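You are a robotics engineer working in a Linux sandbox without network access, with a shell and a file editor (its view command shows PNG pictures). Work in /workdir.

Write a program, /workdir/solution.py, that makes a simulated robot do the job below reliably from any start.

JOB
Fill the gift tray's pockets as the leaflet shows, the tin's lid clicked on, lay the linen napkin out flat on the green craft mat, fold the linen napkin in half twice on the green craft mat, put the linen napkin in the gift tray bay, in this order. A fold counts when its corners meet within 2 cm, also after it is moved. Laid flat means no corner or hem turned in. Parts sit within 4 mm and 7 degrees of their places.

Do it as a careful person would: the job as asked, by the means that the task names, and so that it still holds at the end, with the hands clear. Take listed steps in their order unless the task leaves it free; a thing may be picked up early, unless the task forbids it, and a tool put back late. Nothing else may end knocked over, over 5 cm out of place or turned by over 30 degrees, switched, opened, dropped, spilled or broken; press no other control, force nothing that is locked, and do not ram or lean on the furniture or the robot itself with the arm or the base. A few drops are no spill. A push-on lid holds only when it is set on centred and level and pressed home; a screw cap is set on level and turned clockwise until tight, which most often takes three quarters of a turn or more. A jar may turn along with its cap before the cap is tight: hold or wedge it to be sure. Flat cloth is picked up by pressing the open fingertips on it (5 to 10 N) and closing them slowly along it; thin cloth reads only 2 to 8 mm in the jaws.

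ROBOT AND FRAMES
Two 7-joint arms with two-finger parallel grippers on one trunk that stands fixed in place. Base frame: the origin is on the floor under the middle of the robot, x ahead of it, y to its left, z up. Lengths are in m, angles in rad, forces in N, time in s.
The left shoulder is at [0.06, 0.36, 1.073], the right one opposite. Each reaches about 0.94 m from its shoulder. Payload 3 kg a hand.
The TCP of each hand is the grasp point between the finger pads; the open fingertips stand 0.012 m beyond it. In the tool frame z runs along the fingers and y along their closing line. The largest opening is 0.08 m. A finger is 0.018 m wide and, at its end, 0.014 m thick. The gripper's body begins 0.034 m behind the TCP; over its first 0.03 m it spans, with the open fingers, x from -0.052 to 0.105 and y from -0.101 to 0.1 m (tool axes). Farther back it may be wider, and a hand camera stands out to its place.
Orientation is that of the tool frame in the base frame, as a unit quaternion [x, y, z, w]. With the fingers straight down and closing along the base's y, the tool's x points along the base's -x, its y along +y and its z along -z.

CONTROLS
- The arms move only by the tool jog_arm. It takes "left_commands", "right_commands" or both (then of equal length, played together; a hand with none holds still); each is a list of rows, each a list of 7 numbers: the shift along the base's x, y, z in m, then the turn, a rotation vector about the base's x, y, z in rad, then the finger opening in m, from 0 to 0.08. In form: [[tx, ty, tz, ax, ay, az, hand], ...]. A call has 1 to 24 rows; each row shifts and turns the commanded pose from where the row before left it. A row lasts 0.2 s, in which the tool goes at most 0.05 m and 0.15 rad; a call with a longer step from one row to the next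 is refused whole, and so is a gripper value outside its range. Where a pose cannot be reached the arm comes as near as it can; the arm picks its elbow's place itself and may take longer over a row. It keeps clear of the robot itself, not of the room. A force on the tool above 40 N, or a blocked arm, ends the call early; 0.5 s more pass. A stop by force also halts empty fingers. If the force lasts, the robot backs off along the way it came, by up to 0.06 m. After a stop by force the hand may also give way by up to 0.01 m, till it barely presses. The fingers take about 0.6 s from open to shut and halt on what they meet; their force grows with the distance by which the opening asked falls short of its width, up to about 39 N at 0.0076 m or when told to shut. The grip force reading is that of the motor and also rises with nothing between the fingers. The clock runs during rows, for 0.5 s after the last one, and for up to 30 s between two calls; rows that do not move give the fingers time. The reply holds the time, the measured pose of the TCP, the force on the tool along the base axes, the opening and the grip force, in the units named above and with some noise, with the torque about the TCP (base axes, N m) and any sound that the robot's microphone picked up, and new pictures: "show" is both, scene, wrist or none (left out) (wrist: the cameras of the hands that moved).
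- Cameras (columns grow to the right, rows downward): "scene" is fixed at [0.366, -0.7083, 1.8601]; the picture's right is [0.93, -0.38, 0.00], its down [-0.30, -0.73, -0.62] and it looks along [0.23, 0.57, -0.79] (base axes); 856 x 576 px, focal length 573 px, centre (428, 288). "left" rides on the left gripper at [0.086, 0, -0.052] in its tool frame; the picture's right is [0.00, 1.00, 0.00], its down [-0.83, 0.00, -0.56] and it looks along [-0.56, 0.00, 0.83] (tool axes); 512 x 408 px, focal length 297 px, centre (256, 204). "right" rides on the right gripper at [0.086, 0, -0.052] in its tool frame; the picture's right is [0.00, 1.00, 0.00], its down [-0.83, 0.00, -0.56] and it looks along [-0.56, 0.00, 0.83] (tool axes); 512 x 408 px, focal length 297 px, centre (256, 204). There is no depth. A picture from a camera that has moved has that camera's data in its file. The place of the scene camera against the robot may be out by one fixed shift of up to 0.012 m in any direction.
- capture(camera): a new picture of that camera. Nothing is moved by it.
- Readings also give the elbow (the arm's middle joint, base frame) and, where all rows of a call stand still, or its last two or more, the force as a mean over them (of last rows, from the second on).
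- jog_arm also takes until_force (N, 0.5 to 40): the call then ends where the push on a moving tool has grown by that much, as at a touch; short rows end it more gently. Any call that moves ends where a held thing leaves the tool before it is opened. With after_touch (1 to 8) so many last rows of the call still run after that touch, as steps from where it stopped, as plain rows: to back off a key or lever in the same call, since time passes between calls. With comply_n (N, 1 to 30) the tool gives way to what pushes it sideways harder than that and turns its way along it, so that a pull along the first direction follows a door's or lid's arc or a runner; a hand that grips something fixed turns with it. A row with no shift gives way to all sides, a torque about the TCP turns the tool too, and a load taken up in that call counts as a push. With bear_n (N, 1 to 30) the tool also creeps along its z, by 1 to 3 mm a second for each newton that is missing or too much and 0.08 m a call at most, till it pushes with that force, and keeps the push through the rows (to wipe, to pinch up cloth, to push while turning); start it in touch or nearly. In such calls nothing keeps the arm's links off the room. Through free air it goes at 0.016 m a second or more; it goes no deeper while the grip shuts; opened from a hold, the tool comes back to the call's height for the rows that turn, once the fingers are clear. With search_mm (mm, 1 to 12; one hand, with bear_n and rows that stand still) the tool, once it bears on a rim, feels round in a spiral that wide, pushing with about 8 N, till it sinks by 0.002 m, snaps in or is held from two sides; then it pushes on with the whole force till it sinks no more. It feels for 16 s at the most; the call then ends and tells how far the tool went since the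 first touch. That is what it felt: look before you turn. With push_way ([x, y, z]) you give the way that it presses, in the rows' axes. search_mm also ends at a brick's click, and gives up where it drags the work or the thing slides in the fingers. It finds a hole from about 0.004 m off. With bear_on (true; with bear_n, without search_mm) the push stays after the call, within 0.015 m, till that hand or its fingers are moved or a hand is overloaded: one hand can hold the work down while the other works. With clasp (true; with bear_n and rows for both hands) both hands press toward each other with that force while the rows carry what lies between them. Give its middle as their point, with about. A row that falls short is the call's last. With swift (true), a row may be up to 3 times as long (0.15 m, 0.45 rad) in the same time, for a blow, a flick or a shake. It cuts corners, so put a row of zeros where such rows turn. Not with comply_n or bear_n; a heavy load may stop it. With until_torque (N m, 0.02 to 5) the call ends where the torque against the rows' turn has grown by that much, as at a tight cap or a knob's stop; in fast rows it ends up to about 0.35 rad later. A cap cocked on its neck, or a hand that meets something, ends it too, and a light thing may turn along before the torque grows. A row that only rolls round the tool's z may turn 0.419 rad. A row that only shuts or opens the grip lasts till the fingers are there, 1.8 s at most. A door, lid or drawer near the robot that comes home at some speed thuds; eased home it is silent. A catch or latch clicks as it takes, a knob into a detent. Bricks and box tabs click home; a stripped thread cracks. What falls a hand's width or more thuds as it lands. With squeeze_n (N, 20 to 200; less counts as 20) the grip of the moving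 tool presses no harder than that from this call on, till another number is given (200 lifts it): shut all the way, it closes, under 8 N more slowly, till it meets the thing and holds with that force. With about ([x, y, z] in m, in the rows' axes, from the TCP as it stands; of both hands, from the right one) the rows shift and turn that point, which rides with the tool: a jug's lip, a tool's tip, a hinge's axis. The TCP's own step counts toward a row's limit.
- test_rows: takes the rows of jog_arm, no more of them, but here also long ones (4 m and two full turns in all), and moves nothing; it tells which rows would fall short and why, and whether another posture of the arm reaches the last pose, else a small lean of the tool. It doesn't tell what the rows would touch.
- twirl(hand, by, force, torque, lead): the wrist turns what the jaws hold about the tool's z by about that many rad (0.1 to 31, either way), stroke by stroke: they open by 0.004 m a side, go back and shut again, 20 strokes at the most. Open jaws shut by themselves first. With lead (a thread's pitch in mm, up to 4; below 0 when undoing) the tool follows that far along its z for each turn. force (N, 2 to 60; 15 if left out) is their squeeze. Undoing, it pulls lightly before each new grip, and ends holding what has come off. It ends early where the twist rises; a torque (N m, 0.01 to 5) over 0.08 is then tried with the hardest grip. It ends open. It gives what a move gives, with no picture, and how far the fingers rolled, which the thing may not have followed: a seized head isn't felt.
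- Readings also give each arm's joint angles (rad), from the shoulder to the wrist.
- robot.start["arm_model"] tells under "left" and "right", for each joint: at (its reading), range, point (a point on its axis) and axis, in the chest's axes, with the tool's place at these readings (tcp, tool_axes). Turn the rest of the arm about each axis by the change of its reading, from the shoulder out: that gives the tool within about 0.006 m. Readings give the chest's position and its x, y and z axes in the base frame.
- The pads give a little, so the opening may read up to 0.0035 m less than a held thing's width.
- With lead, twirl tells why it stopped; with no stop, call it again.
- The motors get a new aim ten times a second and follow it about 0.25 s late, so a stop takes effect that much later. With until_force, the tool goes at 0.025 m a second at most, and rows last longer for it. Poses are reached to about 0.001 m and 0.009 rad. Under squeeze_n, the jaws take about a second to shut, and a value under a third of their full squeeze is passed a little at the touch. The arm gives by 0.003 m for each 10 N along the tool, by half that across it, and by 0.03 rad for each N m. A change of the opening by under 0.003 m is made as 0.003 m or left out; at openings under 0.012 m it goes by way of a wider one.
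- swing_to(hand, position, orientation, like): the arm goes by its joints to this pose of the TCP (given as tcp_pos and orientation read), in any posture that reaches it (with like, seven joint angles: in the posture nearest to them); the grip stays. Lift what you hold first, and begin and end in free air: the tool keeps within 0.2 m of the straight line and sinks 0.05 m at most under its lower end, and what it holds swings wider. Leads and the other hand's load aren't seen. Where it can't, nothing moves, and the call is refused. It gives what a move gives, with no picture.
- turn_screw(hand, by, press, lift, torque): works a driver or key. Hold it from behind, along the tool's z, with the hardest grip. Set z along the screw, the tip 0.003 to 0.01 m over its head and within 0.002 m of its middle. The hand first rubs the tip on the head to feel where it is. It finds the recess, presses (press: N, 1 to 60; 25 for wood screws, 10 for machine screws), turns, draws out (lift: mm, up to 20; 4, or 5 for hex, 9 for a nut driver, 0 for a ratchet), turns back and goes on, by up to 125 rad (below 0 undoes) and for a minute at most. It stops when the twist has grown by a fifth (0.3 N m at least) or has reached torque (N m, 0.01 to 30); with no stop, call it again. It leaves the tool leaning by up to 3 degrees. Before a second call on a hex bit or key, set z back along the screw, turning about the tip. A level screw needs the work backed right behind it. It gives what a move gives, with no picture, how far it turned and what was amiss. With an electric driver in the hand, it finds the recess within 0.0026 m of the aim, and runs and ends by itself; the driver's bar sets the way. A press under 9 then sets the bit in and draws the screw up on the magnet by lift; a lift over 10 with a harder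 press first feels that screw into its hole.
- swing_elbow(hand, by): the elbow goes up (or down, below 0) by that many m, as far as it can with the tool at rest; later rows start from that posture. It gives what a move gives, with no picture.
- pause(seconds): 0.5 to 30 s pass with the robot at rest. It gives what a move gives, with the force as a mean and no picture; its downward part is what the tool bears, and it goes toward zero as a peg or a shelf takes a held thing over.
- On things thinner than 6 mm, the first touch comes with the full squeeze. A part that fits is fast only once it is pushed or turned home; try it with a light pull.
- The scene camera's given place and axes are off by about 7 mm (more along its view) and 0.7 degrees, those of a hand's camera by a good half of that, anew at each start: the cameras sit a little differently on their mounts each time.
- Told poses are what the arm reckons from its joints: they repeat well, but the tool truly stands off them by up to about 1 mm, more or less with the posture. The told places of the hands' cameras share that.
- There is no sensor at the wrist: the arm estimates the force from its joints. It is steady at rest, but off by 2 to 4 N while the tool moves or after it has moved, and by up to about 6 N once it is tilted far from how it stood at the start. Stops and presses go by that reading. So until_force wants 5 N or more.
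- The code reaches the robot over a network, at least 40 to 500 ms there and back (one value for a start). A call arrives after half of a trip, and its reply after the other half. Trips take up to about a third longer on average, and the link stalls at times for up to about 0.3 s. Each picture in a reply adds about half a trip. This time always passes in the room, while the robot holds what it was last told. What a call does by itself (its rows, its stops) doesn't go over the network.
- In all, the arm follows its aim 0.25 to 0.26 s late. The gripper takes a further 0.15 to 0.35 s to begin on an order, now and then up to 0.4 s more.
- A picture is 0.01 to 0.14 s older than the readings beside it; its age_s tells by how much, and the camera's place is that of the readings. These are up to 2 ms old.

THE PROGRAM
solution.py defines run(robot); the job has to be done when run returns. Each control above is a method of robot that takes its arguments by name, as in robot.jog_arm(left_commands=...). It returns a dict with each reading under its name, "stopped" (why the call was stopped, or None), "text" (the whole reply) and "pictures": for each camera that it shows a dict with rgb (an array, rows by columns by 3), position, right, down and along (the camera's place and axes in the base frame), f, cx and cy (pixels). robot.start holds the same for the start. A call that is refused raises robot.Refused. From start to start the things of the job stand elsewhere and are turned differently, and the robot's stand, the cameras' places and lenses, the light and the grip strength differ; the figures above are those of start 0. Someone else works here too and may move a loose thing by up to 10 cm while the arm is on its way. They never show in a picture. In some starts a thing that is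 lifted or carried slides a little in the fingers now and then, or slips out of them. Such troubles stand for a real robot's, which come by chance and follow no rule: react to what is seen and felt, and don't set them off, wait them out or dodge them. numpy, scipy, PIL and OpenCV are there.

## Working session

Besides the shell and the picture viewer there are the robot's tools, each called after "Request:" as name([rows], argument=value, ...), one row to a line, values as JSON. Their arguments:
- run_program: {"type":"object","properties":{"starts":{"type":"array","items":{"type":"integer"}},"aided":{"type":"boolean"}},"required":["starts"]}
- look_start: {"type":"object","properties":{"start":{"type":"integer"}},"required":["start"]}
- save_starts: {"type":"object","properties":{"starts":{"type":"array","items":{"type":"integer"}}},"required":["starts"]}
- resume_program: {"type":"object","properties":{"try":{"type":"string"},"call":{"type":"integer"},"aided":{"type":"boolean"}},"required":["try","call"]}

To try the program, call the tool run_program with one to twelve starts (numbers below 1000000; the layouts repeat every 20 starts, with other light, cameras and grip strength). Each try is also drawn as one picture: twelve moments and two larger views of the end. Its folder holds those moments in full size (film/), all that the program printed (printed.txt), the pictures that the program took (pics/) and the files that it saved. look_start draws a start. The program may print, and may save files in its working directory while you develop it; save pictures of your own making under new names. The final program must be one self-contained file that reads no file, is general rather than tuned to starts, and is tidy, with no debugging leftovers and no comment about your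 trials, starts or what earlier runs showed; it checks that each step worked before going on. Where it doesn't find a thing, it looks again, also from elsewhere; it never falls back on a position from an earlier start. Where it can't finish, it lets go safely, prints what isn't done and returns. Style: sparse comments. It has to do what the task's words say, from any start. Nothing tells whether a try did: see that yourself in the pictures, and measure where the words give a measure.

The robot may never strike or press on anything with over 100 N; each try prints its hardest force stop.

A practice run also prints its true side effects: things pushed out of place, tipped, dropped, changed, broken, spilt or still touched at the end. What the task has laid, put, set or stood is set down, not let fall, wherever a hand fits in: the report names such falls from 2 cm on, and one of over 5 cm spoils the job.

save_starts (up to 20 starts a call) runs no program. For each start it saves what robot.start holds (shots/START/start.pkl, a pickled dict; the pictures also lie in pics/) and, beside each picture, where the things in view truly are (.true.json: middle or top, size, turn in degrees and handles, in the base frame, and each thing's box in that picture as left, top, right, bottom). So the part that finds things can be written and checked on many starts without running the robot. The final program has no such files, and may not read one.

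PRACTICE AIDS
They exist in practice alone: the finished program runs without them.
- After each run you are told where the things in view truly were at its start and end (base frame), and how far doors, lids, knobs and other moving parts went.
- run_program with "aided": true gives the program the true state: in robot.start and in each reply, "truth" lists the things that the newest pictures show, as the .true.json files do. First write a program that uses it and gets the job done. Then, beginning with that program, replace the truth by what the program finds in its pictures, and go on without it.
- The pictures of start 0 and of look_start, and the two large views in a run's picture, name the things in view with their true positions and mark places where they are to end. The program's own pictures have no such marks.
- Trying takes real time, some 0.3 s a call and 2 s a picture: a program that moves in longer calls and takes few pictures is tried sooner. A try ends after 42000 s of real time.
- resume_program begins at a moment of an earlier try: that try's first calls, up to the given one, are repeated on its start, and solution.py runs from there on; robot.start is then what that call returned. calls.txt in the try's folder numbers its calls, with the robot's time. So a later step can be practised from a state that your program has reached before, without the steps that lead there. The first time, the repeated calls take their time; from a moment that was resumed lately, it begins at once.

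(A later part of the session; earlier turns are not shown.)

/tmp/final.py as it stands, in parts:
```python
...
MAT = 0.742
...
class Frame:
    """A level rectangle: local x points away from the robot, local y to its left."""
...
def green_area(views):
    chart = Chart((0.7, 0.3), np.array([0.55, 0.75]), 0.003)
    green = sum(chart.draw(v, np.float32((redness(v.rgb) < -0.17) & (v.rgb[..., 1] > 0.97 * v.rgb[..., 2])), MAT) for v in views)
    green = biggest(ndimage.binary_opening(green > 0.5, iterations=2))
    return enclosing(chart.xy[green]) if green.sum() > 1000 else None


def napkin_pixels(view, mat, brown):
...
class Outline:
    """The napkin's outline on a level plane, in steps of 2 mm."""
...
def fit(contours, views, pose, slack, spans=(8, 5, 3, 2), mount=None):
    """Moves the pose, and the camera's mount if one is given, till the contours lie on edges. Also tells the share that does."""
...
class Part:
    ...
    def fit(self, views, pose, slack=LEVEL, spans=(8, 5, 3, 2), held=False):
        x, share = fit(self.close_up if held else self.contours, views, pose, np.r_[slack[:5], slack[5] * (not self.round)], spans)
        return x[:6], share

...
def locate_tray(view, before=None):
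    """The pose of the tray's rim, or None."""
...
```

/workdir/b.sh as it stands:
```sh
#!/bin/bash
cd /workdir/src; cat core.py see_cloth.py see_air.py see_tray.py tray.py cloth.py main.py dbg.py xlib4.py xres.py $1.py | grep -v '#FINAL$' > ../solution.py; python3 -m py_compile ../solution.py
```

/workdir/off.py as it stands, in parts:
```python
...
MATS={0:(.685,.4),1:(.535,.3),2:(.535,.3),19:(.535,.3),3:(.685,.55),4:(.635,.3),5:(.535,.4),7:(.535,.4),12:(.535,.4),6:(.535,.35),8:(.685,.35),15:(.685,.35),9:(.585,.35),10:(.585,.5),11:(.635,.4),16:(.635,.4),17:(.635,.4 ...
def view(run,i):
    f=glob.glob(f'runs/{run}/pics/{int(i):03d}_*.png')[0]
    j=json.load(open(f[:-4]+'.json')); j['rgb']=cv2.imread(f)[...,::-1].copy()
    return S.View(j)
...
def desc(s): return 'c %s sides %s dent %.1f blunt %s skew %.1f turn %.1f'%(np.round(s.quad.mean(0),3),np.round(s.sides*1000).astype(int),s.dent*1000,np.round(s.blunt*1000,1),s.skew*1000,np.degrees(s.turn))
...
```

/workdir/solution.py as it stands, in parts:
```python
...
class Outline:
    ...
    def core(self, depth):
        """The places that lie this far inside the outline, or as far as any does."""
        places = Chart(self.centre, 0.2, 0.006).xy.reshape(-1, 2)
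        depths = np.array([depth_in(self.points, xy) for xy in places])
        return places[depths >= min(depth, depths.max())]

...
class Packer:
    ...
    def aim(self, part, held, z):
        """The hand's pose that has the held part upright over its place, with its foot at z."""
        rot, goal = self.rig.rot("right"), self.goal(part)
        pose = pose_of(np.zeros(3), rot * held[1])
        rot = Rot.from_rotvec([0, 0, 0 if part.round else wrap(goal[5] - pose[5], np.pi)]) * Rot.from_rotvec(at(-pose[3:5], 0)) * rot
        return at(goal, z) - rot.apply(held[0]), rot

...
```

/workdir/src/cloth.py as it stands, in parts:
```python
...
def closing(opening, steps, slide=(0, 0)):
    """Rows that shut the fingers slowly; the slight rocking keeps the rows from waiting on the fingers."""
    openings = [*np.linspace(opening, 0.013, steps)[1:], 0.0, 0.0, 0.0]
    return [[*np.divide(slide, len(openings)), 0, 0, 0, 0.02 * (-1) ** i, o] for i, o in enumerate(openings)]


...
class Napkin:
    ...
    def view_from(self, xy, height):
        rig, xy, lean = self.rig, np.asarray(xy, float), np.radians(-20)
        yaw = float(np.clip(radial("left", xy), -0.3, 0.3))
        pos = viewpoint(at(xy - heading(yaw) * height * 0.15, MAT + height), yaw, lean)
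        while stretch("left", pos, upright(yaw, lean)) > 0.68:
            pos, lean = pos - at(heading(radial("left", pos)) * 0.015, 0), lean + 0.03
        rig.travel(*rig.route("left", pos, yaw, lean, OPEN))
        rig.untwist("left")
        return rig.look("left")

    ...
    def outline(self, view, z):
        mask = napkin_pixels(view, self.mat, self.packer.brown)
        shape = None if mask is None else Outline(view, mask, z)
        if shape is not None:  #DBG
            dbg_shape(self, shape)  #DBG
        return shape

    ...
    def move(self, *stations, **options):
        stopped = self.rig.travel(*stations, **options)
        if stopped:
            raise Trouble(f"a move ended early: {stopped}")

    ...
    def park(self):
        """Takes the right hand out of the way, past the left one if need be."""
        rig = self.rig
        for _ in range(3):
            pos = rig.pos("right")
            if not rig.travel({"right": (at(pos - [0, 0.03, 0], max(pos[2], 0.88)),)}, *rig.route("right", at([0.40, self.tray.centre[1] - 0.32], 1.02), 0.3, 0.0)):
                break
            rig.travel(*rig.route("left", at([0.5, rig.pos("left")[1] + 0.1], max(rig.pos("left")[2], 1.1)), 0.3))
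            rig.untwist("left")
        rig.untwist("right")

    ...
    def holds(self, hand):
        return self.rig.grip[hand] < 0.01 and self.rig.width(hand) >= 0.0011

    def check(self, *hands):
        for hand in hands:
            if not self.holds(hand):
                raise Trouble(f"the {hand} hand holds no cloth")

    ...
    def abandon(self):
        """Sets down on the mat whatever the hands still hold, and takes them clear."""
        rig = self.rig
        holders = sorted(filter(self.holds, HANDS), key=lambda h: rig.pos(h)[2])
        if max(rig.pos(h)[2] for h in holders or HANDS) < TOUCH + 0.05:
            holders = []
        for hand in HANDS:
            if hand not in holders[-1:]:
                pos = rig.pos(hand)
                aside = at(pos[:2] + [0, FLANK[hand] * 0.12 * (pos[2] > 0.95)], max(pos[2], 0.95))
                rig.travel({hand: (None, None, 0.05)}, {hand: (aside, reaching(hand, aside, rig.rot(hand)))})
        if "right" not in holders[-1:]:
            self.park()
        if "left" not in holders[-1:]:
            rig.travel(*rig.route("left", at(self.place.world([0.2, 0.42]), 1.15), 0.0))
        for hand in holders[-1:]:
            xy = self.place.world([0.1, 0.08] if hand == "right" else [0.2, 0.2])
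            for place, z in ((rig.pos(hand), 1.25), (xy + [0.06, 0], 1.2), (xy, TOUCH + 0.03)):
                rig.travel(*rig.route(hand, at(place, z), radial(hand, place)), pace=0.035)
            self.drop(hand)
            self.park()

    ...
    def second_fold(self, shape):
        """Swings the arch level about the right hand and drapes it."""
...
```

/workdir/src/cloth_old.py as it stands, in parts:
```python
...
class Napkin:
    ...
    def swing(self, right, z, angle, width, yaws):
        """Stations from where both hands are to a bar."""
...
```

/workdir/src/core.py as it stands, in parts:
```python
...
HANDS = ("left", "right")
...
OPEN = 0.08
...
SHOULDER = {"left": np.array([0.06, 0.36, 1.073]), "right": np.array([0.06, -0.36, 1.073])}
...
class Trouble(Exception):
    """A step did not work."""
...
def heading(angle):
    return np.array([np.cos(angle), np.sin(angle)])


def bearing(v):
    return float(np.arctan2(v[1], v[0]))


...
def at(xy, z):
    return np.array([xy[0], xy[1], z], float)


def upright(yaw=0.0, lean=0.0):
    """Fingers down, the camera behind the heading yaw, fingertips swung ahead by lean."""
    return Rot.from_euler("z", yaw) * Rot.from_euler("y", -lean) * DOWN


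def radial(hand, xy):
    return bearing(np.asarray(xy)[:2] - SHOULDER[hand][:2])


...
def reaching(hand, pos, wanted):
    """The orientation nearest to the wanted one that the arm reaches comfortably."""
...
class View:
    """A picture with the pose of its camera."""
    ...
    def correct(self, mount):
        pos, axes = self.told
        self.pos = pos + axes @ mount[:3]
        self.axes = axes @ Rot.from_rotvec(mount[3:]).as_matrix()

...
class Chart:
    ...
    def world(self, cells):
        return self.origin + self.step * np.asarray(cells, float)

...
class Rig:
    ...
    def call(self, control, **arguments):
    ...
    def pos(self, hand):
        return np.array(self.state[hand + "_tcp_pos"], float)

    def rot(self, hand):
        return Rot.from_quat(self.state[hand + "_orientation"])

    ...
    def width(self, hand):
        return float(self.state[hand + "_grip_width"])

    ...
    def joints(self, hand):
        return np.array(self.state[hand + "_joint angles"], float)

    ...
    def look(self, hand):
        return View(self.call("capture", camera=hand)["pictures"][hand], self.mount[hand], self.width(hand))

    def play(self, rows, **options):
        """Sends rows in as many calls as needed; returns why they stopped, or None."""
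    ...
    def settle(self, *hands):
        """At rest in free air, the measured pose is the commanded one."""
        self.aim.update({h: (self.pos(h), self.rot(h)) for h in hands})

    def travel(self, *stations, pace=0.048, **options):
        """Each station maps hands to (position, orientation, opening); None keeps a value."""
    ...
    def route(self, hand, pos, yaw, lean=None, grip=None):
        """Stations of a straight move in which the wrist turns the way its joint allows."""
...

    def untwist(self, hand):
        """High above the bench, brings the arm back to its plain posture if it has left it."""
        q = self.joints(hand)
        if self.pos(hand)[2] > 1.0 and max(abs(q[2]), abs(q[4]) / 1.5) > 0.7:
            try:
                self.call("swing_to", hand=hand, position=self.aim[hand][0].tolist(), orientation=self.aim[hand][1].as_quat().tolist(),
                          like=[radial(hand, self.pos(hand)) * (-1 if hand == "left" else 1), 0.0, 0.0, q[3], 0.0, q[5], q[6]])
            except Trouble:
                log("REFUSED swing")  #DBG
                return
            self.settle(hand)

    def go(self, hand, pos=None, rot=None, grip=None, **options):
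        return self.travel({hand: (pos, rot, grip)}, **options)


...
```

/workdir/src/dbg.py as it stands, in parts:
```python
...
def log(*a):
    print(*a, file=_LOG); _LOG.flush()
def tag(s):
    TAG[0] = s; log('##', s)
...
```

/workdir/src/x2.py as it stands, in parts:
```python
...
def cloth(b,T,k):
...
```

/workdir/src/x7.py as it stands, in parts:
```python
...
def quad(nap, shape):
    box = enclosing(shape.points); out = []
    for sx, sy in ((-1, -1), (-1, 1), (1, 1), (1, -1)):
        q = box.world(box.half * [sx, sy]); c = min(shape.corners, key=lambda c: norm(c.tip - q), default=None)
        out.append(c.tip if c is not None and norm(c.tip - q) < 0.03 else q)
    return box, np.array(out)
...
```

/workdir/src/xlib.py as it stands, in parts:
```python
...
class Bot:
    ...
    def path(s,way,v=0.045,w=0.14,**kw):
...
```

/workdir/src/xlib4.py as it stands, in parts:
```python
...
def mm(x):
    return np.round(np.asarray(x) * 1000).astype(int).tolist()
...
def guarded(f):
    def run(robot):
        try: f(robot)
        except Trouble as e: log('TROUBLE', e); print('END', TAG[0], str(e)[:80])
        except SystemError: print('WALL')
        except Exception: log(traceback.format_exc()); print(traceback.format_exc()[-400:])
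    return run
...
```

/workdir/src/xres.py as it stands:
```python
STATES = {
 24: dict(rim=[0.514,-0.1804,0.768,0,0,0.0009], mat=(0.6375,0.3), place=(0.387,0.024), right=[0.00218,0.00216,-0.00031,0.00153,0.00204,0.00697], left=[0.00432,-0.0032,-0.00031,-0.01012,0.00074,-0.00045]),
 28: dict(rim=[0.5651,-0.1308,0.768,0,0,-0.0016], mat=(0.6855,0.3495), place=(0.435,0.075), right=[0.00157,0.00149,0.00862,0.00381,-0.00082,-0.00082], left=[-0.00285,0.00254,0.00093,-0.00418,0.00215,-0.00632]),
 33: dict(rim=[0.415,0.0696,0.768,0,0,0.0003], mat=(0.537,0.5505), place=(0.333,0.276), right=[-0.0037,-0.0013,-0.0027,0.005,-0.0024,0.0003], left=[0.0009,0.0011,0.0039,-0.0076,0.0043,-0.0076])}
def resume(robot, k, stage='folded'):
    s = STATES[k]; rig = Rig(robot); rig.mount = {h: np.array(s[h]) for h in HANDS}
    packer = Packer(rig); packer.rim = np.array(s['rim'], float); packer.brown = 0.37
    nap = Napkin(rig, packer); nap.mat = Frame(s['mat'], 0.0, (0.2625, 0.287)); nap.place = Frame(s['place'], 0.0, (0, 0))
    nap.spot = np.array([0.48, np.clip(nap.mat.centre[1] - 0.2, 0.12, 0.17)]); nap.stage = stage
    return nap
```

```bash
cd /workdir; cat >> off.py <<'E'
def calib(run):
    ids=sorted((int(os.path.basename(f).split('_')[0]),os.path.basename(f).split('_')[1][:-4]) for f in glob.glob(f'runs/{run}/pics/*.png'))
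    R=[i for i,c in ids if c=='right' and i>0][:6]; L=[i for i,c in ids if c=='left' and i>0][:3]
    vs=[view(run,i) for i in R]; rim=S.locate_tray(vs[0],None)
    x,share=S.fit(S.POCKETS,vs,rim,S.LEVEL,(12,8,5,3,2,2),np.zeros(6))
    y,share2=S.fit(S.POCKETS,[view(run,i) for i in L],x[:6],np.zeros(6),(12,8,5,3,2,2),np.zeros(6))
    return x[:6],x[6:],y[6:]
def cshape(run,i,z,mount,brown=0.38):
    v=view(run,i); v.correct(mount); mat=S.Frame(MATS[int(run.split('start')[1])%20],0,(0.265,0.29))
    return S.Outline(v,S.napkin_pixels(v,mat,brown),z)
E
python3 - <<'E'
from off import *
np.set_printoptions(precision=5,suppress=True,linewidth=200)
for run,ids in (('056_start125',(338,664)),('056_start123',(258,1239)),('056_start128',(754,873)),('056_start124',(483,)),('056_start130',(831,))):
    rim,r,l=calib(run); print(run,rim.round(4).tolist(),r.round(5).tolist(),l.round(5).tolist())
    v=view(run,[int(os.path.basename(f).split('_')[0]) for f in sorted(glob.glob(f'runs/{run}/pics/1[456]?_left.png'))][0]); v.correct(l); m=S.green_area([v]); print('  mat',m.centre,m.yaw,m.half)
    for i in ids:
        s=cshape(run,i,.745,l); print('  ',i,desc(s),s.quad.round(4).tolist())
E
```

```text
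056_start125 [0.415, -0.0809, 0.768, 0.0, 0.0, -0.0015] [0.0045, 0.0002, 0.00068, -0.00067, 0.00454, -0.00452] [-0.00201, -0.00552, -0.00346, -0.00704, -0.00405, -0.01153]
  mat [0.5355 0.399 ] 0.0 [0.2625 0.285 ]
   338 c [0.507 0.262] sides [167 335 168 337] dent 1.7 blunt [2.2 0.7 1.6 1.9] skew -1.3 turn -1.9 [[0.3366, 0.1841], [0.6712, 0.1723], [0.6785, 0.3398], [0.3419, 0.3508]]
   664 c [0.508 0.262] sides [168 335 168 335] dent 2.5 blunt [2.2 2.6 3.9 4. ] skew -0.1 turn -2.9 [[0.3365, 0.1866], [0.6707, 0.1701], [0.6794, 0.3375], [0.3448, 0.3547]]
056_start123 [0.5644, 0.0691, 0.768, 0.0, 0.0, 0.0006] [-0.00086, -0.00165, 0.00057, -0.00908, 0.00709, 0.00369] [-0.00036, -0.00373, 0.00127, -0.00486, 0.00011, -0.00044]
  mat [0.6855 0.5505] 0.0 [0.2625 0.2865]
   258 c [0.58 0.33] sides [166 334 167 333] dent 6.4 blunt [0.3 0.6 4.  0.2] skew -1.9 turn -0.6 [[0.4113, 0.2487], [0.7457, 0.2452], [0.7475, 0.4119], [0.4148, 0.4148]]
   1239 c [0.582 0.33 ] sides [168 337 167 332] dent 3.1 blunt [0.2 3.5 2.8 3.6] skew 4.4 turn -0.6 [[0.4132, 0.2477], [0.7505, 0.2449], [0.7472, 0.4122], [0.4151, 0.4162]]
056_start128 [0.5656, -0.1314, 0.768, 0.0, 0.0, -0.0039] [-0.00076, -0.00093, 0.00192, 9e-05, -0.00221, 0.00519] [0.00262, 0.00105, 0.00535, -0.00286, -0.00694, -0.00285]
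  mat [0.687  0.3495] 0.0 [0.261  0.2865]
   754 c [0.61  0.209] sides [167 335 171 337] dent 4.9 blunt [1.1 0.9 2.  2.7] skew -0.6 turn -2.4 [[0.439, 0.1329], [0.7733, 0.1166], [0.7821, 0.2875], [0.4453, 0.2998]]
   873 c [0.61 0.21] sides [165 334 169 336] dent 3.2 blunt [1.7 2.5 2.  4.7] skew -1.8 turn -2.7 [[0.4387, 0.1358], [0.7722, 0.1181], [0.7822, 0.287], [0.4463, 0.3004]]
056_start124 [0.5148, -0.1807, 0.768, 0.0, 0.0, -0.0011] [-0.00037, 0.00189, -0.00309, -0.00505, 0.0017, -0.00435] [0.00225, 0.00125, 0.01077, 0.00251, 0.0019, 0.00279]
  mat [0.6345 0.297 ] 0.0 [0.2625 0.288 ]
   483 c [0.555 0.157] sides [169 336 168 332] dent 3.9 blunt [0.9 1.  1.1 2. ] skew 3.9 turn -2.8 [[0.3845, 0.0811], [0.7197, 0.0655], [0.7239, 0.233], [0.3923, 0.2499]]
056_start130 [0.4658, 0.0192, 0.768, 0.0, 0.0, -0.0015] [-0.00277, 0.00118, -0.00025, -0.00486, -0.00674, -0.0062] [-0.00066, 0.00069, -0.00511, 0.00542, -0.00624, -0.0083]
  mat [0.5865 0.4965] 0.0 [0.2625 0.2865]
   831 c [0.509 0.335] sides [168 335 168 332] dent 3.6 blunt [0.9 0.9 0.7 5.8] skew 5.4 turn -2.3 [[0.3392, 0.2577], [0.6743, 0.2443], [0.6764, 0.4125], [0.3444, 0.4255]]
```

```bash
cd /workdir; cp src/cloth.py src/cloth_v13.py; cp src/core.py src/core_v13.py; cp solution.py final_056.py; python3 - <<'E'
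p='src/core.py'; s=open(p).read()
a=s.index('    def untwist(self, hand):'); b=s.index('    def go(self, hand')
s=s[:a]+'''    def swing(self, hand, pos, rot, bends):
        """Goes by the joints into the plain posture, the elbow and wrist bent about so. Tells whether the arm could."""
        turn = radial(hand, pos) * (-1 if hand == "left" else 1)
        try:
            self.call("swing_to", hand=hand, position=pos.tolist(), orientation=rot.as_quat().tolist(),
                      like=[turn, 0.0, 0.0, bends[0], 0.0, bends[1], bends[2]])
        except Trouble as e:  #DBG
            log("REFUSED swing", e)  #DBG
            return False  #DBG
        except Trouble:  #FINAL
            return False  #FINAL
        self.settle(hand)
        return True

    def untwist(self, hand):
        """High above the bench, brings the arm back to its plain posture if it has left it."""
        q = self.joints(hand)
        if self.pos(hand)[2] > 1.0 and max(abs(q[2]), abs(q[4]) / 1.5) > 0.7:
            self.swing(hand, *self.aim[hand], q[[3, 5, 6]])

    def unjam(self, hand):
        """Swings an arm that is caught at a joint's stop up into its plain posture."""
        way = radial(hand, self.pos(hand))
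        return any(self.swing(hand, at(SHOULDER[hand][:2] + out * heading(way), z), upright(way), (2.0, 1.1, 0.0))
                   for out, z in ((0.55, 1.25), (0.42, 1.3), (0.62, 1.12), (0.48, 1.05)))

    def reach(self, hand, *goal, **options):
        """A straight move through free air, made again from the plain posture where it falls short."""
        stopped = self.travel(*self.route(hand, *goal), **options)
        if stopped == "fell short" and self.unjam(hand):
            stopped = self.travel(*self.route(hand, *goal), **options)
        return stopped

'''+s[b:]
open(p,'w').write(s)
p='src/cloth.py'; s=open(p).read()
def rep(a,b):
    global s
    assert s.count(a)==1,(a,s.count(a)); s=s.replace(a,b)
rep('''        rig.travel(*rig.route("left", pos, yaw, lean, OPEN))
''','''        rig.reach("left", pos, yaw, lean, OPEN)
''')
rep('''            rig.travel(*rig.route("left", at([0.5, rig.pos("left")[1] + 0.1], max(rig.pos("left")[2], 1.1)), 0.3))
            rig.untwist("left")
''','''            rig.travel(*rig.route("left", at([0.5, min(rig.pos("left")[1] + 0.1, 0.7)], max(rig.pos("left")[2], 1.1)), 0.3))
            rig.untwist("left")
            rig.unjam("right")
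''')
rep('''            rig.travel(*rig.route("left", at(self.place.world([0.2, 0.42]), 1.15), 0.0))
''','''            rig.reach("left", at(self.place.world([0.2, 0.42]), 1.15), 0.0)
''')
rep('''                rig.travel(*rig.route(hand, at(place, z), radial(hand, place)), pace=0.035)
''','''                rig.reach(hand, at(place, z), radial(hand, place), pace=0.035)
''')
open(p,'w').write(s)
E
grep -n -A26 'def arch' src/cloth.py; grep -n -A22 'def work' src/cloth.py
```

```text
568:    def arch(self, shape):
569-        """The right hand lifts the strip by its crease, so that both layers stand as one arch, whose open side the left hand takes."""
570-        rig, line = self.rig, across(heading(shape.turn))
571-        pinch = side_pinch("right", shape.quad[:2].mean(0) + INSET * line + 0.0015 * heading(shape.turn), line, BITE, MAT - 0.0013, np.radians(22))
572-        yaw, goal = easy_yaw("left", shape.centre, bearing(-line), 2 * np.pi), at(pinch.xy + 0.136 * line, MAT + 0.042)
573-        log("ARCH skew", np.degrees(pinch.yaw - bearing(line)), pinch.pose and np.degrees(pinch.pose[2]), self.place.local(pinch.xy))  #DBG
574-        self.move(*rig.route("left", goal + at(0.072 * line, 0.048), yaw, np.radians(36), 0.075))
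575-        self.pinch(pinch, above=0.04)
576-        self.check("right")
577-        top = pinch.pose[0] + at(0.0195 * line, 0.089)
578-        self.move({"right": (top, reaching("right", top, upright(pinch.yaw, np.radians(8))))}, pace=0.015)
579-        self.move({"left": (goal + at(0.04 * line, 0.01),)}, {"left": (goal,), "pace": 0.015})
580-        rig.look("left")  #DBG
581-        rig.play({"left": closing(0.075, 8)}, squeeze_n=200)
582-        rig.look("left"); print("w%d/%d" % (rig.width("left") * 1e4, rig.width("right") * 1e4), end=" ")  #DBG
583-        self.check(*HANDS)
584-        if rig.width("left") < 0.0027 or max(map(rig.width, HANDS)) > 0.0049:
585-            raise Trouble("the hands do not hold both layers evenly")
586-        return {"left": yaw, "right": pinch.yaw}
587-
588-    def second_fold(self, shape):
589-        """Swings the arch level about the right hand and drapes it."""
590-        tag("F2")  #DBG
591-        rig, yaws = self.rig, self.arch(shape)
592-        leans, pivot, span = np.radians([16.4, 27.6]), rig.pos("right"), rig.pos("left") - rig.pos("right")
593-        swing = Rot.from_rotvec(at(heading(shape.turn) * np.radians(19.6), 0))
594-        places = pivot + UP * 0.02 + swing.apply(span - 0.002 * unit(span)), pivot + UP * 0.02
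649:    def work(self):
650-        """Does the job from the opening out to the stowing, and over again where a step fails."""
651-        self.park()
652-        self.find_mat()
653-        guess = self.tray.world([0.21, 0.065])
654-        for attempt in range(ROUNDS):
655-            if time.time() - _T0 > V["wall"]: raise Trouble("wall")  #DBG
656-            tag("o0"); print("|", end=" ")  #DBG
657-            self.leeway = 0.0006 * min(attempt, 4)
658-            shape, guess = self.survey(guess), self.place.world([0.17, 0.19])
659-            try:
660-                shape = self.flatten(shape, self.stage == "heaped" and attempt % 2 == 0)
661-                self.stow(self.second_fold(self.turn_strip(self.first_fold(shape))))
662-                self.centre_in_bay()
663-                if dbg_again(self): continue  #DBG
664-                return
665-            except SETBACKS as trouble:
666-                dbg_trouble(trouble)  #DBG
667-                print(f"Starting over with the napkin: {trouble}")  #FINAL
668-                self.abandon()
669-        raise Trouble("every round with the napkin failed")
```

```bash
cd /workdir; python3 - <<'E'
p='src/cloth.py'; s=open(p).read()
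a=s.index('        self.move({"left": (goal + at(0.04 * line, 0.01),)}'); b=s.index('        self.check(*HANDS)\n        if rig.width("left") < 0.0027')
s=s[:a]+'''        for deeper in (0, 0.012, 0.024):
            bite = goal - at(deeper * line, 0.4 * deeper)
            rig.look("left"); rig.look("right")  #DBG
            self.move({"left": (None, None, 0.075)}, {"left": (goal + at(0.04 * line, 0.01),)}, {"left": (bite,), "pace": 0.015}) if deeper else self.move({"left": (goal + at(0.04 * line, 0.01),)}, {"left": (bite,), "pace": 0.015})
            rig.look("left")  #DBG
            rig.play({"left": closing(0.075, 8)}, squeeze_n=200)
            rig.look("left"); print("w%d/%d" % (rig.width("left") * 1e4, rig.width("right") * 1e4), end=" ")  #DBG
            if rig.width("left") >= 0.0027 or not self.holds("right"):
                break
'''+s[b:]
open(p,'w').write(s)
E
cat > src/x32.py <<'E'
STATES[125] = dict(rim=[0.415, -0.0809, 0.768, 0.0, 0.0, -0.0015], right=[0.0045, 0.0002, 0.00068, -0.00067, 0.00454, -0.00452], left=[-0.00201, -0.00552, -0.00346, -0.00704, -0.00405, -0.01153], mat=(0.5355, 0.399), place=(0.335, 0.126))
STATES[123] = dict(rim=[0.5644, 0.0691, 0.768, 0, 0, 0], right=[0] * 6, left=[0] * 6, mat=(0.6855, 0.5505), place=(0.435, 0.276))
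class Fake:
    def __init__(s, q):
        s.quad = q; s.centre = q.mean(0); s.turn = bearing(q[1] + q[2] - q[0] - q[3])
def resumed(robot):
    nap = resume(robot, 125); nap.packer.brown = 0.38
    shape = nap.outline(View(robot.start['pictures']['left'], nap.rig.mount['left']), MAT + 0.003); log(shape.quad)
    nap.second_fold(shape)
def qs(rig): return np.round(rig.joints('right'), 1).tolist()
def dry(robot):
    rng = np.random.default_rng(int(np.asarray(robot.start['pictures']['left']['rgb']).sum()))
    nap = resume(robot, 123); rig = nap.rig
    nap.holds = lambda h: rig.grip[h] < 0.01
    rig.width = lambda h: 0.004 if rig.grip[h] < 0.01 else rig.grip[h]
    rig.look = lambda h: None
    nap.survey = lambda *a: (nap.view_from(a[0], a[1]), 1 / 0)
    nap.park(); nap.view_from(np.array([0.58, 0.33]), 0.38)
    for k in range(5):
        if time.time() - _T0 > 800: break
        tag('dry%d' % k)
        try:
            if k % 2 == 0:
                q = np.array([[0.4132, 0.2477], [0.7505, 0.2449], [0.7472, 0.4122], [0.4151, 0.4162]]) + rng.normal(0, 0.003, (4, 2)) + rng.normal(0, 0.003, 2)
                nap.second_fold(Fake(q))
            else:
                rig.travel(*rig.route('left', [0.5, 0.6, 1.1], 0.0))
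                pos = np.array([rng.uniform(0.42, 0.6), rng.uniform(0.0, 0.25), rng.uniform(0.9, 1.2)]); yaw = rng.uniform(-3, 3)
                like = [rng.uniform(-1, 2.8), rng.uniform(-1, 1.3), rng.uniform(-2.5, 2.5), 1.5, rng.choice([-1, 1]) * rng.uniform(1.2, 2.8), rng.uniform(-0.5, 1), rng.uniform(-3.5, 2)]
                rig.call('swing_to', hand='right', position=pos.tolist(), orientation=reaching('right', pos, upright(yaw, rng.uniform(-0.5, 0.5))).as_quat().tolist(), like=like); rig.settle('right')
                rig.go('right', grip=0.0)
                raise Trouble('forced')
        except ZeroDivisionError: print('F2ok', qs(rig), end='; ')
        except Trouble as e:
            log('TROUBLE', e); print('\n  T', str(e)[:40], qs(rig), end=' -> '); n = rig.ncall; nap.abandon(); print(rig.ncall - n, mm(rig.pos('right')), qs(rig))
def run(robot):
    (resumed if 'left_tcp_pos' not in robot.start or robot.start['t'] > 1 else dry)(robot)
run = guarded(run)
E
./b.sh x32; sed -n 1,60p mock.py
```

```text
import sys,os,pickle,json,numpy as np,cv2
from scipy.spatial.transform import Rotation as Rot
class Mock:
    class Refused(Exception): pass
    def __init__(s,k,g):
        s.start=pickle.load(open(f'/workdir/shots/{k}/start.pkl','rb')); s.g=g
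        T={}
        for c in('scene','left','right'):
            for t in json.load(open(f'/workdir/shots/{k}/pics/000_{c}.true.json'))['things']: T[t['name']]=t
        s.T=T; T['linen napkin']['lies_open']=1; s.start['truth']=list(T.values()); s.M=np.array(T['green craft mat']['top'][:2])
        s.st={k:v for k,v in s.start.items() if k not in('pictures','arm_model')}; s.st['text']=''
        s.yaw={h:0.0 for h in('left','right')}; s.said=set(); s.C=False; s.pl=None
    def rep(s): return dict(s.st,pictures={},stopped=None)
    def jog_arm(s,**a):
        for h in('left','right'):
            rows=a.get(h+'_commands')
            if rows is None: continue
            assert 1<=len(rows)<=24
            for r in rows:
                m=3 if a.get('swift') else 1
                assert np.linalg.norm(r[:3])<=0.05*m+1e-9 and np.linalg.norm(r[3:6])<=0.15*m+1e-9 and 0<=r[6]<=0.08,r
                p=np.array(s.st[h+'_tcp_pos'])+r[:3]; R=Rot.from_rotvec(r[3:6])*Rot.from_quat(s.st[h+'_orientation'])
                s.st[h+'_tcp_pos']=p.tolist(); s.st[h+'_orientation']=R.as_quat().tolist(); s.st[h+'_grip_width']=max(r[6],0.003 if s.g['TAG'][0]=='F2' else 0.002); s.st[h+'_finger_force']=30.0*(r[6]<0.002)
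                y=R.apply([0,1,0]); s.yaw[h]+=s.g['wrap'](np.arctan2(y[1],y[0])-np.pi/2-s.yaw[h])
                q=list(s.st[h+'_joint angles']); q[6]=(s.yaw[h]-s.g['radial'](h,p))*(1 if h=='left' else -1); s.st[h+'_joint angles']=q
                d=s.g['stretch'](h,p,R)
                if h=='right' and p[2]<0.78: s.last=p[:2]
                if (not 0.24<d<0.705 or (not -3.64<q[6]<2.07 and R.apply([0,0,1])[2]<-0.8)) and (s.g['TAG'][0],h) not in s.said: s.said.add((s.g['TAG'][0],h)); print('  !',s.g['TAG'][0],h,p.round(3),round(d,3),round(q[6],2))
        W=[np.array(s.st[h+'_tcp_pos'])-0.19*Rot.from_quat(s.st[h+'_orientation']).apply([0,0,1]) for h in('left','right')]
        if np.linalg.norm(W[0]-W[1])<0.248: print('  ! wrists',s.g['TAG'][0],round(np.linalg.norm(W[0]-W[1]),3),np.round(s.st['left_tcp_pos'],3),np.round(s.st['right_tcp_pos'],3))
        s.st['t']+=0.5+0.2*len(rows or a.get('left_commands')); return s.rep()
    def pause(s,**a): return s.rep()
    def capture(s,camera):
        R=Rot.from_quat(s.st[camera+'_orientation']); pos=np.array(s.st[camera+'_tcp_pos'])+R.apply([0.086,0,-0.052])
        p=dict(position=pos,right=R.apply([0,1,0]),down=R.apply([-0.829,0,-0.559]),along=R.apply([-0.559,0,0.829]),f=297.,cx=256,cy=204,rgb=np.zeros((408,512,3),np.uint8))
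        v=s.g['View'](p); xy=v.on_plane(np.stack(np.meshgrid(np.arange(512),np.arange(408)),-1),0.743)[...,:2]
        im=p['rgb']; im[:]=(180,150,110); im[(np.abs(xy-s.M)<[0.265,0.29]).all(-1)]=(60,90,75)
        g=s.g; t=g['TAG'][0]; H=g['heading']; nap=g['NAP'][0]
        if t.startswith('tip') or t=='B':
            h='left' if t in('B','tip right') else 'right'; A=np.array(s.st[h+'_tcp_pos']); side=s.side; im[:]=(190,185,175)
            u=np.linspace(0,1,61); phi=s.yaw[h]+np.pi-side*3.7+side*u*7.5
            P=A+np.c_[(0.06-0.03*u)[:,None]*H(phi).T,-np.interp(u,[0,.3,.42,.5,.58,.7,1],[.275,.33,.38,.44,.38,.34,.32])]
            for i in sorted(range(60),key=lambda i:((pos-P[i])[:2]@H(phi[i])>0,-i)):
                out=(pos-P[i])[:2]@H(phi[i])>0; k=(1-0.9*u[i]) if out else 0.3
                cv2.fillConvexPoly(im,np.int32(v.project([A,P[i],P[i+1]])*16),tuple(np.array([170,80,55])*max(k,.3)),cv2.LINE_AA,4)
            s.T['linen napkin']['top_z']=0.75; s.T['linen napkin']['own_corners']=np.array([A,P[0],P[30],P[60]]).tolist(); cv2.imwrite('last.png',im[...,::-1])
        else:
            sq=np.array([[0,0],[1,0],[1,1],[0,1.]]); W=nap.place.world if nap.place else None
            poly=(s.M+[0.02,-0.5]+sq*0.15 if t in('mat','o0','refind') else W([.05,.02]+sq*[.165,.335]) if t=='o1' else W([.0,.003]+sq*[.335,.165])+g['into_reach'](W([.167,.019])) if t in('o1b','X')
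                  else W([.08,.1]+sq*.165) if t=='o2' else s.M+[-0.2-0.03*(not s.C),-0.52]+sq*0.167 if t=='o3' else s.M+[0.04,-0.28]+sq*0.167 if t=='o2b' else s.pl.world(sq*.331+[0.002,0.002]-(g['ROUND'][0]==1)*sq[:,::-1]*[0.02,0]) if s.pl else W(sq*.331+[0.002,0.002]-sq[:,::-1]*[0.02,0]))
            m=np.ones(xy.shape[:2],bool); c=poly.mean(0)
            for a,b in zip(poly,np.roll(poly,-1,0)):
                n=np.array([a[1]-b[1],b[0]-a[0]]); m&=((xy-a)@n)*((c-a)@n)>0
            im[m]=(140,68,48)
        return dict(s.rep(),pictures={camera:p})
if __name__=='__main__':
    src=open('/workdir/solution.py').read(); os.chdir('/workdir/mockdir')
    for k in map(int,sys.argv[1:]):
        g={}; exec(compile(src,'solution','exec'),g); g['NAP']=[]; g['ROUND']=[0]; t0=g['tag']; g['tag']=lambda t,g=g,t0=t0:(t0(t),g['ROUND'].__setitem__(0,g['ROUND'][0]+(t=='o')))
        init=g['Napkin'].__init__
```

Request:
run_program(starts=[3,23,43,63,83,103], aided=true)

```text
start 3: the program ran to its end; ended at 189 s after 74 calls; force stops 0; side effects: none; picture: runs/057_start3/film.png
truly, at the start (base frame, m): votive cup middle [0.761, -0.034, 0.757], turned -99.0 degrees; candle tin middle [0.593, -0.197, 0.76], turned -96.0 degrees; sealed scent vial middle [0.505, -0.171, 0.771], turned -41.0 degrees; matchbox middle [0.493, -0.279, 0.758], turned -96.0 degrees; votive candle middle [0.679, -0.232, 0.765], turned -35.0 degrees; tin lid middle [0.436, -0.179, 0.746], turned 97.0 degrees; linen napkin middle [0.776, 0.136, 0.762], its own corners [[0.732, 0.038, 0.745], [0.84, 0.094, 0.741], [0.839, 0.115, 0.75], [0.679, 0.201, 0.756]], 22% lying open; green craft mat top [0.685, 0.55, 0.742], turned -90.0 degrees; gift tray bay top [0.565, 0.107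, 0.745], turned -90.0 degrees; wooden gift tray middle [0.565, 0.07, 0.754], turned -90.0 degrees
truly, at the end (base frame, m): votive cup middle [0.761, -0.034, 0.757], turned -99.0 degrees; candle tin middle [0.593, -0.197, 0.76], turned -96.0 degrees; sealed scent vial middle [0.505, -0.171, 0.771], turned -41.0 degrees; matchbox middle [0.493, -0.279, 0.758], turned -96.0 degrees; votive candle middle [0.679, -0.232, 0.765], turned -35.0 degrees; tin lid middle [0.436, -0.179, 0.746], turned 97.0 degrees; linen napkin middle [0.776, 0.136, 0.762], its own corners [[0.732, 0.038, 0.745], [0.84, 0.094, 0.741], [0.839, 0.115, 0.75], [0.679, 0.201, 0.756]], 22% lying open; green craft mat top [0.685, 0.55, 0.742], turned -90.0 degrees; gift tray bay top [0.565, 0.107, 0.745], turned -90.0 degrees; wooden gift tray middle [0.565, 0.07, 0.754], turned -90.0 degrees; blue flower glass middle [0.665, -0.425, 0.77], turned -90.0 degrees; blue flower glass middle [0.635, -0.51, 0.77], turned -90.0 degrees
w40/40 
  T a move ended early: fell short [0.8, 1.2, -0.0, 1.0, 2.9, 0.8, -3.6] -> 9 [399, -252, 1020] [0.5, -0.5, -0.2, 2.7, -0.1, 0.9, 0.1]

  T forced [1.2, 0.6, -0.3, 1.4, -0.1, 1.1, -1.6] -> 7 [400, -252, 1021] [1.0, -0.7, -0.7, 2.7, -0.5, 1.0, 0.4]
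w40/40 F2ok [0.2, -0.5, 0.1, 2.7, 0.1, 0.9, -0.0]; 
  T forced [0.5, 0.4, 0.3, 1.9, -0.1, 0.6, -0.2] -> 7 [399, -252, 1021] [0.2, -0.5, 0.1, 2.7, 0.1, 0.9, -0.0]
w40/40 F2ok [0.2, -0.5, 0.1, 2.7, 0.0, 0.9, -0.0];

start 23: the program ran to its end; ended at 171 s after 70 calls; force stops 0; side effects: none; picture: runs/057_start23/film.png
truly, at the start (base frame, m): votive cup middle [0.761, -0.034, 0.757], turned -99.0 degrees; candle tin middle [0.593, -0.198, 0.76], turned -96.0 degrees; sealed scent vial middle [0.505, -0.171, 0.771], turned -41.0 degrees; matchbox middle [0.493, -0.279, 0.758], turned -96.0 degrees; votive candle middle [0.679, -0.232, 0.765], turned -35.0 degrees; tin lid middle [0.436, -0.179, 0.746], turned 97.0 degrees; linen napkin middle [0.776, 0.135, 0.762], its own corners [[0.732, 0.038, 0.745], [0.84, 0.094, 0.741], [0.839, 0.115, 0.75], [0.679, 0.2, 0.756]], 22% lying open; green craft mat top [0.685, 0.55, 0.742], turned -90.0 degrees; gift tray bay top [0.565, 0.107, 0.745], turned -90.0 degrees; wooden gift tray middle [0.565, 0.07, 0.754], turned -90.0 degrees
truly, at the end (base frame, m): votive cup middle [0.761, -0.034, 0.757], turned -99.0 degrees; candle tin middle [0.593, -0.198, 0.76], turned -96.0 degrees; sealed scent vial middle [0.505, -0.171, 0.771], turned -41.0 degrees; matchbox middle [0.493, -0.279, 0.758], turned -96.0 degrees; votive candle middle [0.679, -0.232, 0.765], turned -35.0 degrees; tin lid middle [0.436, -0.179, 0.746], turned 97.0 degrees; linen napkin middle [0.776, 0.135, 0.762], its own corners [[0.732, 0.038, 0.745], [0.84, 0.094, 0.741], [0.839, 0.115, 0.75], [0.679, 0.2, 0.756]], 22% lying open; green craft mat top [0.685, 0.55, 0.742], turned -90.0 degrees; gift tray bay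 top [0.565, 0.107, 0.745], turned -90.0 degrees; wooden gift tray middle [0.565, 0.07, 0.754], turned -90.0 degrees; blue flower glass middle [0.665, -0.425, 0.77], turned -90.0 degrees; blue flower glass middle [0.635, -0.51, 0.77], turned -90.0 degrees
w40/40 F2ok [0.4, -0.5, -0.0, 2.7, -0.0, 0.9, 0.0]; 
  T forced [0.3, 0.7, 0.7, 1.4, 0.0, 1.2, 1.5] -> 7 [399, -251, 1021] [-0.3, -0.6, 0.6, 2.7, 0.4, 1.0, -0.3]
w40/40 F2ok [0.5, -0.5, -0.2, 2.7, -0.1, 0.9, 0.1]; 
  T forced [1.3, 0.7, -0.6, 1.4, 0.4, 1.2, -3.2] -> 8 [400, -251, 1020] [0.2, -0.5, 0.1, 2.7, 0.0, 0.9, -0.0]
w40/40 F2ok [0.4, -0.5, -0.0, 2.7, -0.0, 0.9, 0.0];

start 43: the program ran to its end; ended at 184 s after 70 calls; force stops 0; side effects: none; picture: runs/057_start43/film.png
truly, at the start (base frame, m): votive cup middle [0.761, -0.034, 0.757], turned -99.0 degrees; candle tin middle [0.593, -0.198, 0.76], turned -96.0 degrees; sealed scent vial middle [0.505, -0.171, 0.771], turned -41.0 degrees; matchbox middle [0.493, -0.279, 0.758], turned -96.0 degrees; votive candle middle [0.679, -0.232, 0.765], turned -35.0 degrees; tin lid middle [0.436, -0.179, 0.746], turned 97.0 degrees; linen napkin middle [0.776, 0.135, 0.762], its own corners [[0.732, 0.038, 0.745], [0.84, 0.094, 0.741], [0.839, 0.115, 0.75], [0.679, 0.2, 0.756]], 22% lying open; green craft mat top [0.685, 0.55, 0.742], turned -90.0 degrees; gift tray bay top [0.565, 0.107, 0.745], turned -90.0 degrees; wooden gift tray middle [0.565, 0.07, 0.754], turned -90.0 degrees; blue flower glass middle [0.665, -0.425, 0.77], turned -90.0 degrees; gift set leaflet middle [0.926, -0.11, 0.883], turned -90.0 degrees
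truly, at the end (base frame, m): votive cup middle [0.761, -0.034, 0.757], turned -99.0 degrees; candle tin middle [0.593, -0.198, 0.76], turned -96.0 degrees; sealed scent vial middle [0.505, -0.171, 0.771], turned -41.0 degrees; matchbox middle [0.493, -0.279, 0.758], turned -96.0 degrees; votive candle middle [0.679, -0.232, 0.765], turned -35.0 degrees; tin lid middle [0.436, -0.179, 0.746], turned 97.0 degrees; linen napkin middle [0.776, 0.135, 0.762], its own corners [[0.732, 0.038, 0.745], [0.84, 0.094, 0.741], [0.839, 0.115, 0.75], [0.679, 0.2, 0.756]], 22% lying open; green craft mat top [0.685, 0.55, 0.742], turned -90.0 degrees; gift tray bay top [0.565, 0.107, 0.745], turned -90.0 degrees; wooden gift tray middle [0.565, 0.07, 0.754], turned -90.0 degrees; blue flower glass middle [0.665, -0.425, 0.77], turned -90.0 degrees; blue flower glass middle [0.635, -0.51, 0.77], turned -90.0 degrees
w40/40 F2ok [0.2, -0.5, 0.1, 2.7, 0.1, 0.9, -0.0]; 
  T forced [0.4, 0.7, 0.8, 1.0, -0.6, 1.6, -0.3] -> 7 [401, -252, 1020] [-0.3, -0.6, 0.6, 2.7, 0.4, 1.0, -0.3]
w40/40 F2ok [0.2, -0.5, 0.1, 2.7, 0.1, 0.9, -0.0]; 
  T forced [1.9, 0.4, -1.2, 2.0, 0.5, 1.0, -2.0] -> 7 [400, -251, 1020] [1.0, -0.7, -0.7, 2.7, -0.5, 1.0, 0.4]
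w40/40 F2ok [0.2, -0.5, 0.1, 2.7, 0.1, 0.9, -0.0];

start 63: the program ran to its end; ended at 217 s after 74 calls; force stops 0; side effects: none; picture: runs/057_start63/film.png
truly, at the start (base frame, m): votive cup middle [0.761, -0.034, 0.757], turned -99.0 degrees; candle tin middle [0.593, -0.197, 0.76], turned -96.0 degrees; sealed scent vial middle [0.505, -0.171, 0.771], turned -41.0 degrees; matchbox middle [0.493, -0.279, 0.758], turned -96.0 degrees; votive candle middle [0.679, -0.232, 0.765], turned -35.0 degrees; tin lid middle [0.436, -0.179, 0.746], turned 97.0 degrees; linen napkin middle [0.776, 0.136, 0.762], its own corners [[0.732, 0.038, 0.745], [0.84, 0.094, 0.741], [0.839, 0.115, 0.75], [0.679, 0.201, 0.756]], 22% lying open; green craft mat top [0.685, 0.55, 0.742], turned -90.0 degrees; gift tray bay top [0.565, 0.107, 0.745], turned -90.0 degrees; gift set leaflet middle [0.926, -0.11, 0.883], turned -90.0 degrees; wooden gift tray middle [0.565, 0.07, 0.754], turned -90.0 degrees; blue flower glass middle [0.665, -0.425, 0.77], turned -90.0 degrees; blue flower glass middle [0.755, -0.425, 0.77], turned -90.0 degrees; blue flower glass middle [0.635, -0.51, 0.77], turned -90.0 degrees; blue flower glass middle [0.815, -0.505, 0.77], turned -90.0 degrees
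truly, at the end (base frame, m): votive cup middle [0.761, -0.034, 0.757], turned -99.0 degrees; candle tin middle [0.593, -0.197, 0.76], turned -96.0 degrees; sealed scent vial middle [0.505, -0.171, 0.771], turned -41.0 degrees; matchbox middle [0.493, -0.279, 0.758], turned -96.0 degrees; votive candle middle [0.679, -0.232, 0.765], turned -35.0 degrees; tin lid middle [0.436, -0.179, 0.746], turned 97.0 degrees; linen napkin middle [0.776, 0.136, 0.762], its own corners [[0.732, 0.038, 0.745], [0.84, 0.094, 0.741], [0.839, 0.115, 0.75], [0.679, 0.201, 0.756]], 22% lying open; green craft mat top [0.685, 0.55, 0.742], turned -90.0 degrees; gift tray bay top [0.565, 0.107, 0.745], turned -90.0 degrees; wooden gift tray middle [0.565, 0.07, 0.754], turned -90.0 degrees; blue flower glass middle [0.665, -0.425, 0.77], turned -90.0 degrees; blue flower glass middle [0.635, -0.51, 0.77], turned -90.0 degrees
w40/40 F2ok [0.2, -0.5, 0.1, 2.7, 0.1, 0.9, -0.0]; 
  T forced [1.6, 1.0, -1.0, 1.4, 0.7, 1.1, 0.9] -> 8 [400, -251, 1020] [0.2, -0.5, 0.1, 2.7, 0.1, 0.9, -0.0]
w40/40 
  T a move ended early: fell short [0.8, 1.2, -0.0, 1.0, 2.9, 0.8, -3.6] -> 9 [401, -252, 1020] [0.5, -0.5, -0.2, 2.7, -0.1, 0.9, 0.1]

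  T forced [0.4, 0.7, 0.8, 1.1, -0.1, 1.6, 0.9] -> 7 [400, -251, 1020] [-0.3, -0.6, 0.6, 2.7, 0.4, 1.0, -0.3]
w40/40 F2ok [0.6, -0.6, -0.2, 2.7, -0.2, 1.0, 0.1];

start 83: the program ran to its end; ended at 211 s after 80 calls; force stops 0; side effects: none; picture: runs/057_start83/film.png
truly, at the start (base frame, m): votive cup middle [0.761, -0.034, 0.757], turned -99.0 degrees; candle tin middle [0.593, -0.198, 0.76], turned -96.0 degrees; sealed scent vial middle [0.505, -0.171, 0.771], turned -41.0 degrees; matchbox middle [0.493, -0.279, 0.758], turned -96.0 degrees; votive candle middle [0.679, -0.232, 0.765], turned -35.0 degrees; tin lid middle [0.436, -0.179, 0.746], turned 97.0 degrees; linen napkin middle [0.776, 0.135, 0.762], its own corners [[0.732, 0.038, 0.745], [0.84, 0.094, 0.741], [0.839, 0.115, 0.75], [0.679, 0.2, 0.756]], 22% lying open; green craft mat top [0.685, 0.55, 0.742], turned -90.0 degrees; gift tray bay top [0.565, 0.107, 0.745], turned -90.0 degrees; wooden gift tray middle [0.565, 0.07, 0.754], turned -90.0 degrees; blue flower glass middle [0.665, -0.425, 0.77], turned -90.0 degrees; gift set leaflet middle [0.926, -0.11, 0.883], turned -90.0 degrees; blue flower glass middle [0.755, -0.425, 0.77], turned -90.0 degrees; blue flower glass middle [0.635, -0.51, 0.77], turned -90.0 degrees
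truly, at the end (base frame, m): votive cup middle [0.761, -0.034, 0.757], turned -99.0 degrees; candle tin middle [0.593, -0.198, 0.76], turned -96.0 degrees; sealed scent vial middle [0.505, -0.171, 0.771], turned -41.0 degrees; matchbox middle [0.493, -0.279, 0.758], turned -96.0 degrees; votive candle middle [0.679, -0.232, 0.765], turned -35.0 degrees; tin lid middle [0.436, -0.179, 0.746], turned 97.0 degrees; linen napkin middle [0.776, 0.135, 0.762], its own corners [[0.732, 0.038, 0.745], [0.84, 0.094, 0.741], [0.839, 0.115, 0.75], [0.679, 0.2, 0.756]], 22% lying open; green craft mat top [0.685, 0.55, 0.742], turned -90.0 degrees; gift tray bay top [0.565, 0.107, 0.745], turned -90.0 degrees; wooden gift tray middle [0.565, 0.07, 0.754], turned -90.0 degrees; blue flower glass middle [0.665, -0.425, 0.77], turned -90.0 degrees; blue flower glass middle [0.635, -0.51, 0.77], turned -90.0 degrees
w40/40 
  T a move ended early: fell short [0.8, 1.2, -0.0, 1.0, 2.9, 0.8, -3.6] -> 9 [401, -250, 1020] [0.5, -0.5, -0.2, 2.7, -0.1, 0.9, 0.1]

  T forced [1.2, 0.7, -0.7, 1.0, 0.5, 1.4, -1.1] -> 8 [400, -251, 1020] [0.2, -0.5, 0.1, 2.7, 0.1, 0.9, -0.0]
w40/40 
  T a move ended early: fell short [0.8, 1.2, 0.0, 1.0, 2.8, 0.8, -3.7] -> 9 [400, -251, 1020] [0.5, -0.5, -0.2, 2.7, -0.1, 0.9, 0.1]

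  T forced [1.3, 0.6, -0.7, 1.7, 0.6, 1.2, 0.5] -> 8 [400, -251, 1020] [0.4, -0.5, -0.0, 2.7, -0.0, 0.9, 0.0]
w40/40 F2ok [0.4, -0.5, -0.1, 2.7, -0.0, 0.9, 0.0];

start 103: the program ran to its end; ended at 223 s after 80 calls; force stops 0; side effects: none; picture: runs/057_start103/film.png
truly, at the start (base frame, m): votive cup middle [0.761, -0.034, 0.757], turned -99.0 degrees; candle tin middle [0.593, -0.198, 0.76], turned -96.0 degrees; sealed scent vial middle [0.505, -0.171, 0.771], turned -41.0 degrees; matchbox middle [0.493, -0.279, 0.758], turned -96.0 degrees; votive candle middle [0.679, -0.232, 0.765], turned -35.0 degrees; tin lid middle [0.436, -0.179, 0.746], turned 97.0 degrees; linen napkin middle [0.776, 0.135, 0.762], its own corners [[0.732, 0.038, 0.745], [0.84, 0.094, 0.741], [0.839, 0.115, 0.75], [0.679, 0.2, 0.756]], 22% lying open; green craft mat top [0.685, 0.55, 0.742], turned -90.0 degrees; gift tray bay top [0.565, 0.107, 0.745], turned -90.0 degrees; wooden gift tray middle [0.565, 0.07, 0.754], turned -90.0 degrees
truly, at the end (base frame, m): votive cup middle [0.761, -0.034, 0.757], turned -99.0 degrees; candle tin middle [0.593, -0.198, 0.76], turned -96.0 degrees; sealed scent vial middle [0.505, -0.171, 0.771], turned -41.0 degrees; matchbox middle [0.493, -0.279, 0.758], turned -96.0 degrees; votive candle middle [0.679, -0.232, 0.765], turned -35.0 degrees; tin lid middle [0.436, -0.179, 0.746], turned 97.0 degrees; linen napkin middle [0.776, 0.135, 0.762], its own corners [[0.732, 0.038, 0.745], [0.84, 0.094, 0.741], [0.839, 0.115, 0.75], [0.679, 0.2, 0.756]], 22% lying open; green craft mat top [0.685, 0.55, 0.742], turned -90.0 degrees; gift tray bay top [0.565, 0.107, 0.745], turned -90.0 degrees;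 wooden gift tray middle [0.565, 0.07, 0.754], turned -90.0 degrees; blue flower glass middle [0.665, -0.425, 0.77], turned -90.0 degrees; blue flower glass middle [0.635, -0.51, 0.77], turned -90.0 degrees
w40/40 
  T a move ended early: fell short [0.8, 1.2, -0.0, 1.0, 2.9, 0.8, -3.6] -> 9 [400, -250, 1020] [0.5, -0.6, -0.2, 2.7, -0.1, 0.9, 0.1]

  T forced [0.5, 0.4, 0.4, 2.0, -0.0, 0.5, -3.6] -> 8 [400, -251, 1021] [0.7, -0.6, -0.4, 2.7, -0.2, 1.0, 0.2]
w40/40 
  T a move ended early: fell short [0.8, 1.2, -0.0, 1.0, 2.9, 0.8, -3.6] -> 9 [400, -250, 1021] [0.5, -0.5, -0.2, 2.7, -0.1, 0.9, 0.1]

  T forced [1.7, 0.9, -1.4, 1.7, 1.4, 1.5, 1.2] -> 8 [400, -251, 1020] [0.2, -0.5, 0.1, 2.7, 0.1, 0.9, -0.1]
w40/40 F2ok [0.4, -0.5, -0.0, 2.7, -0.0, 0.9, 0.0];
```

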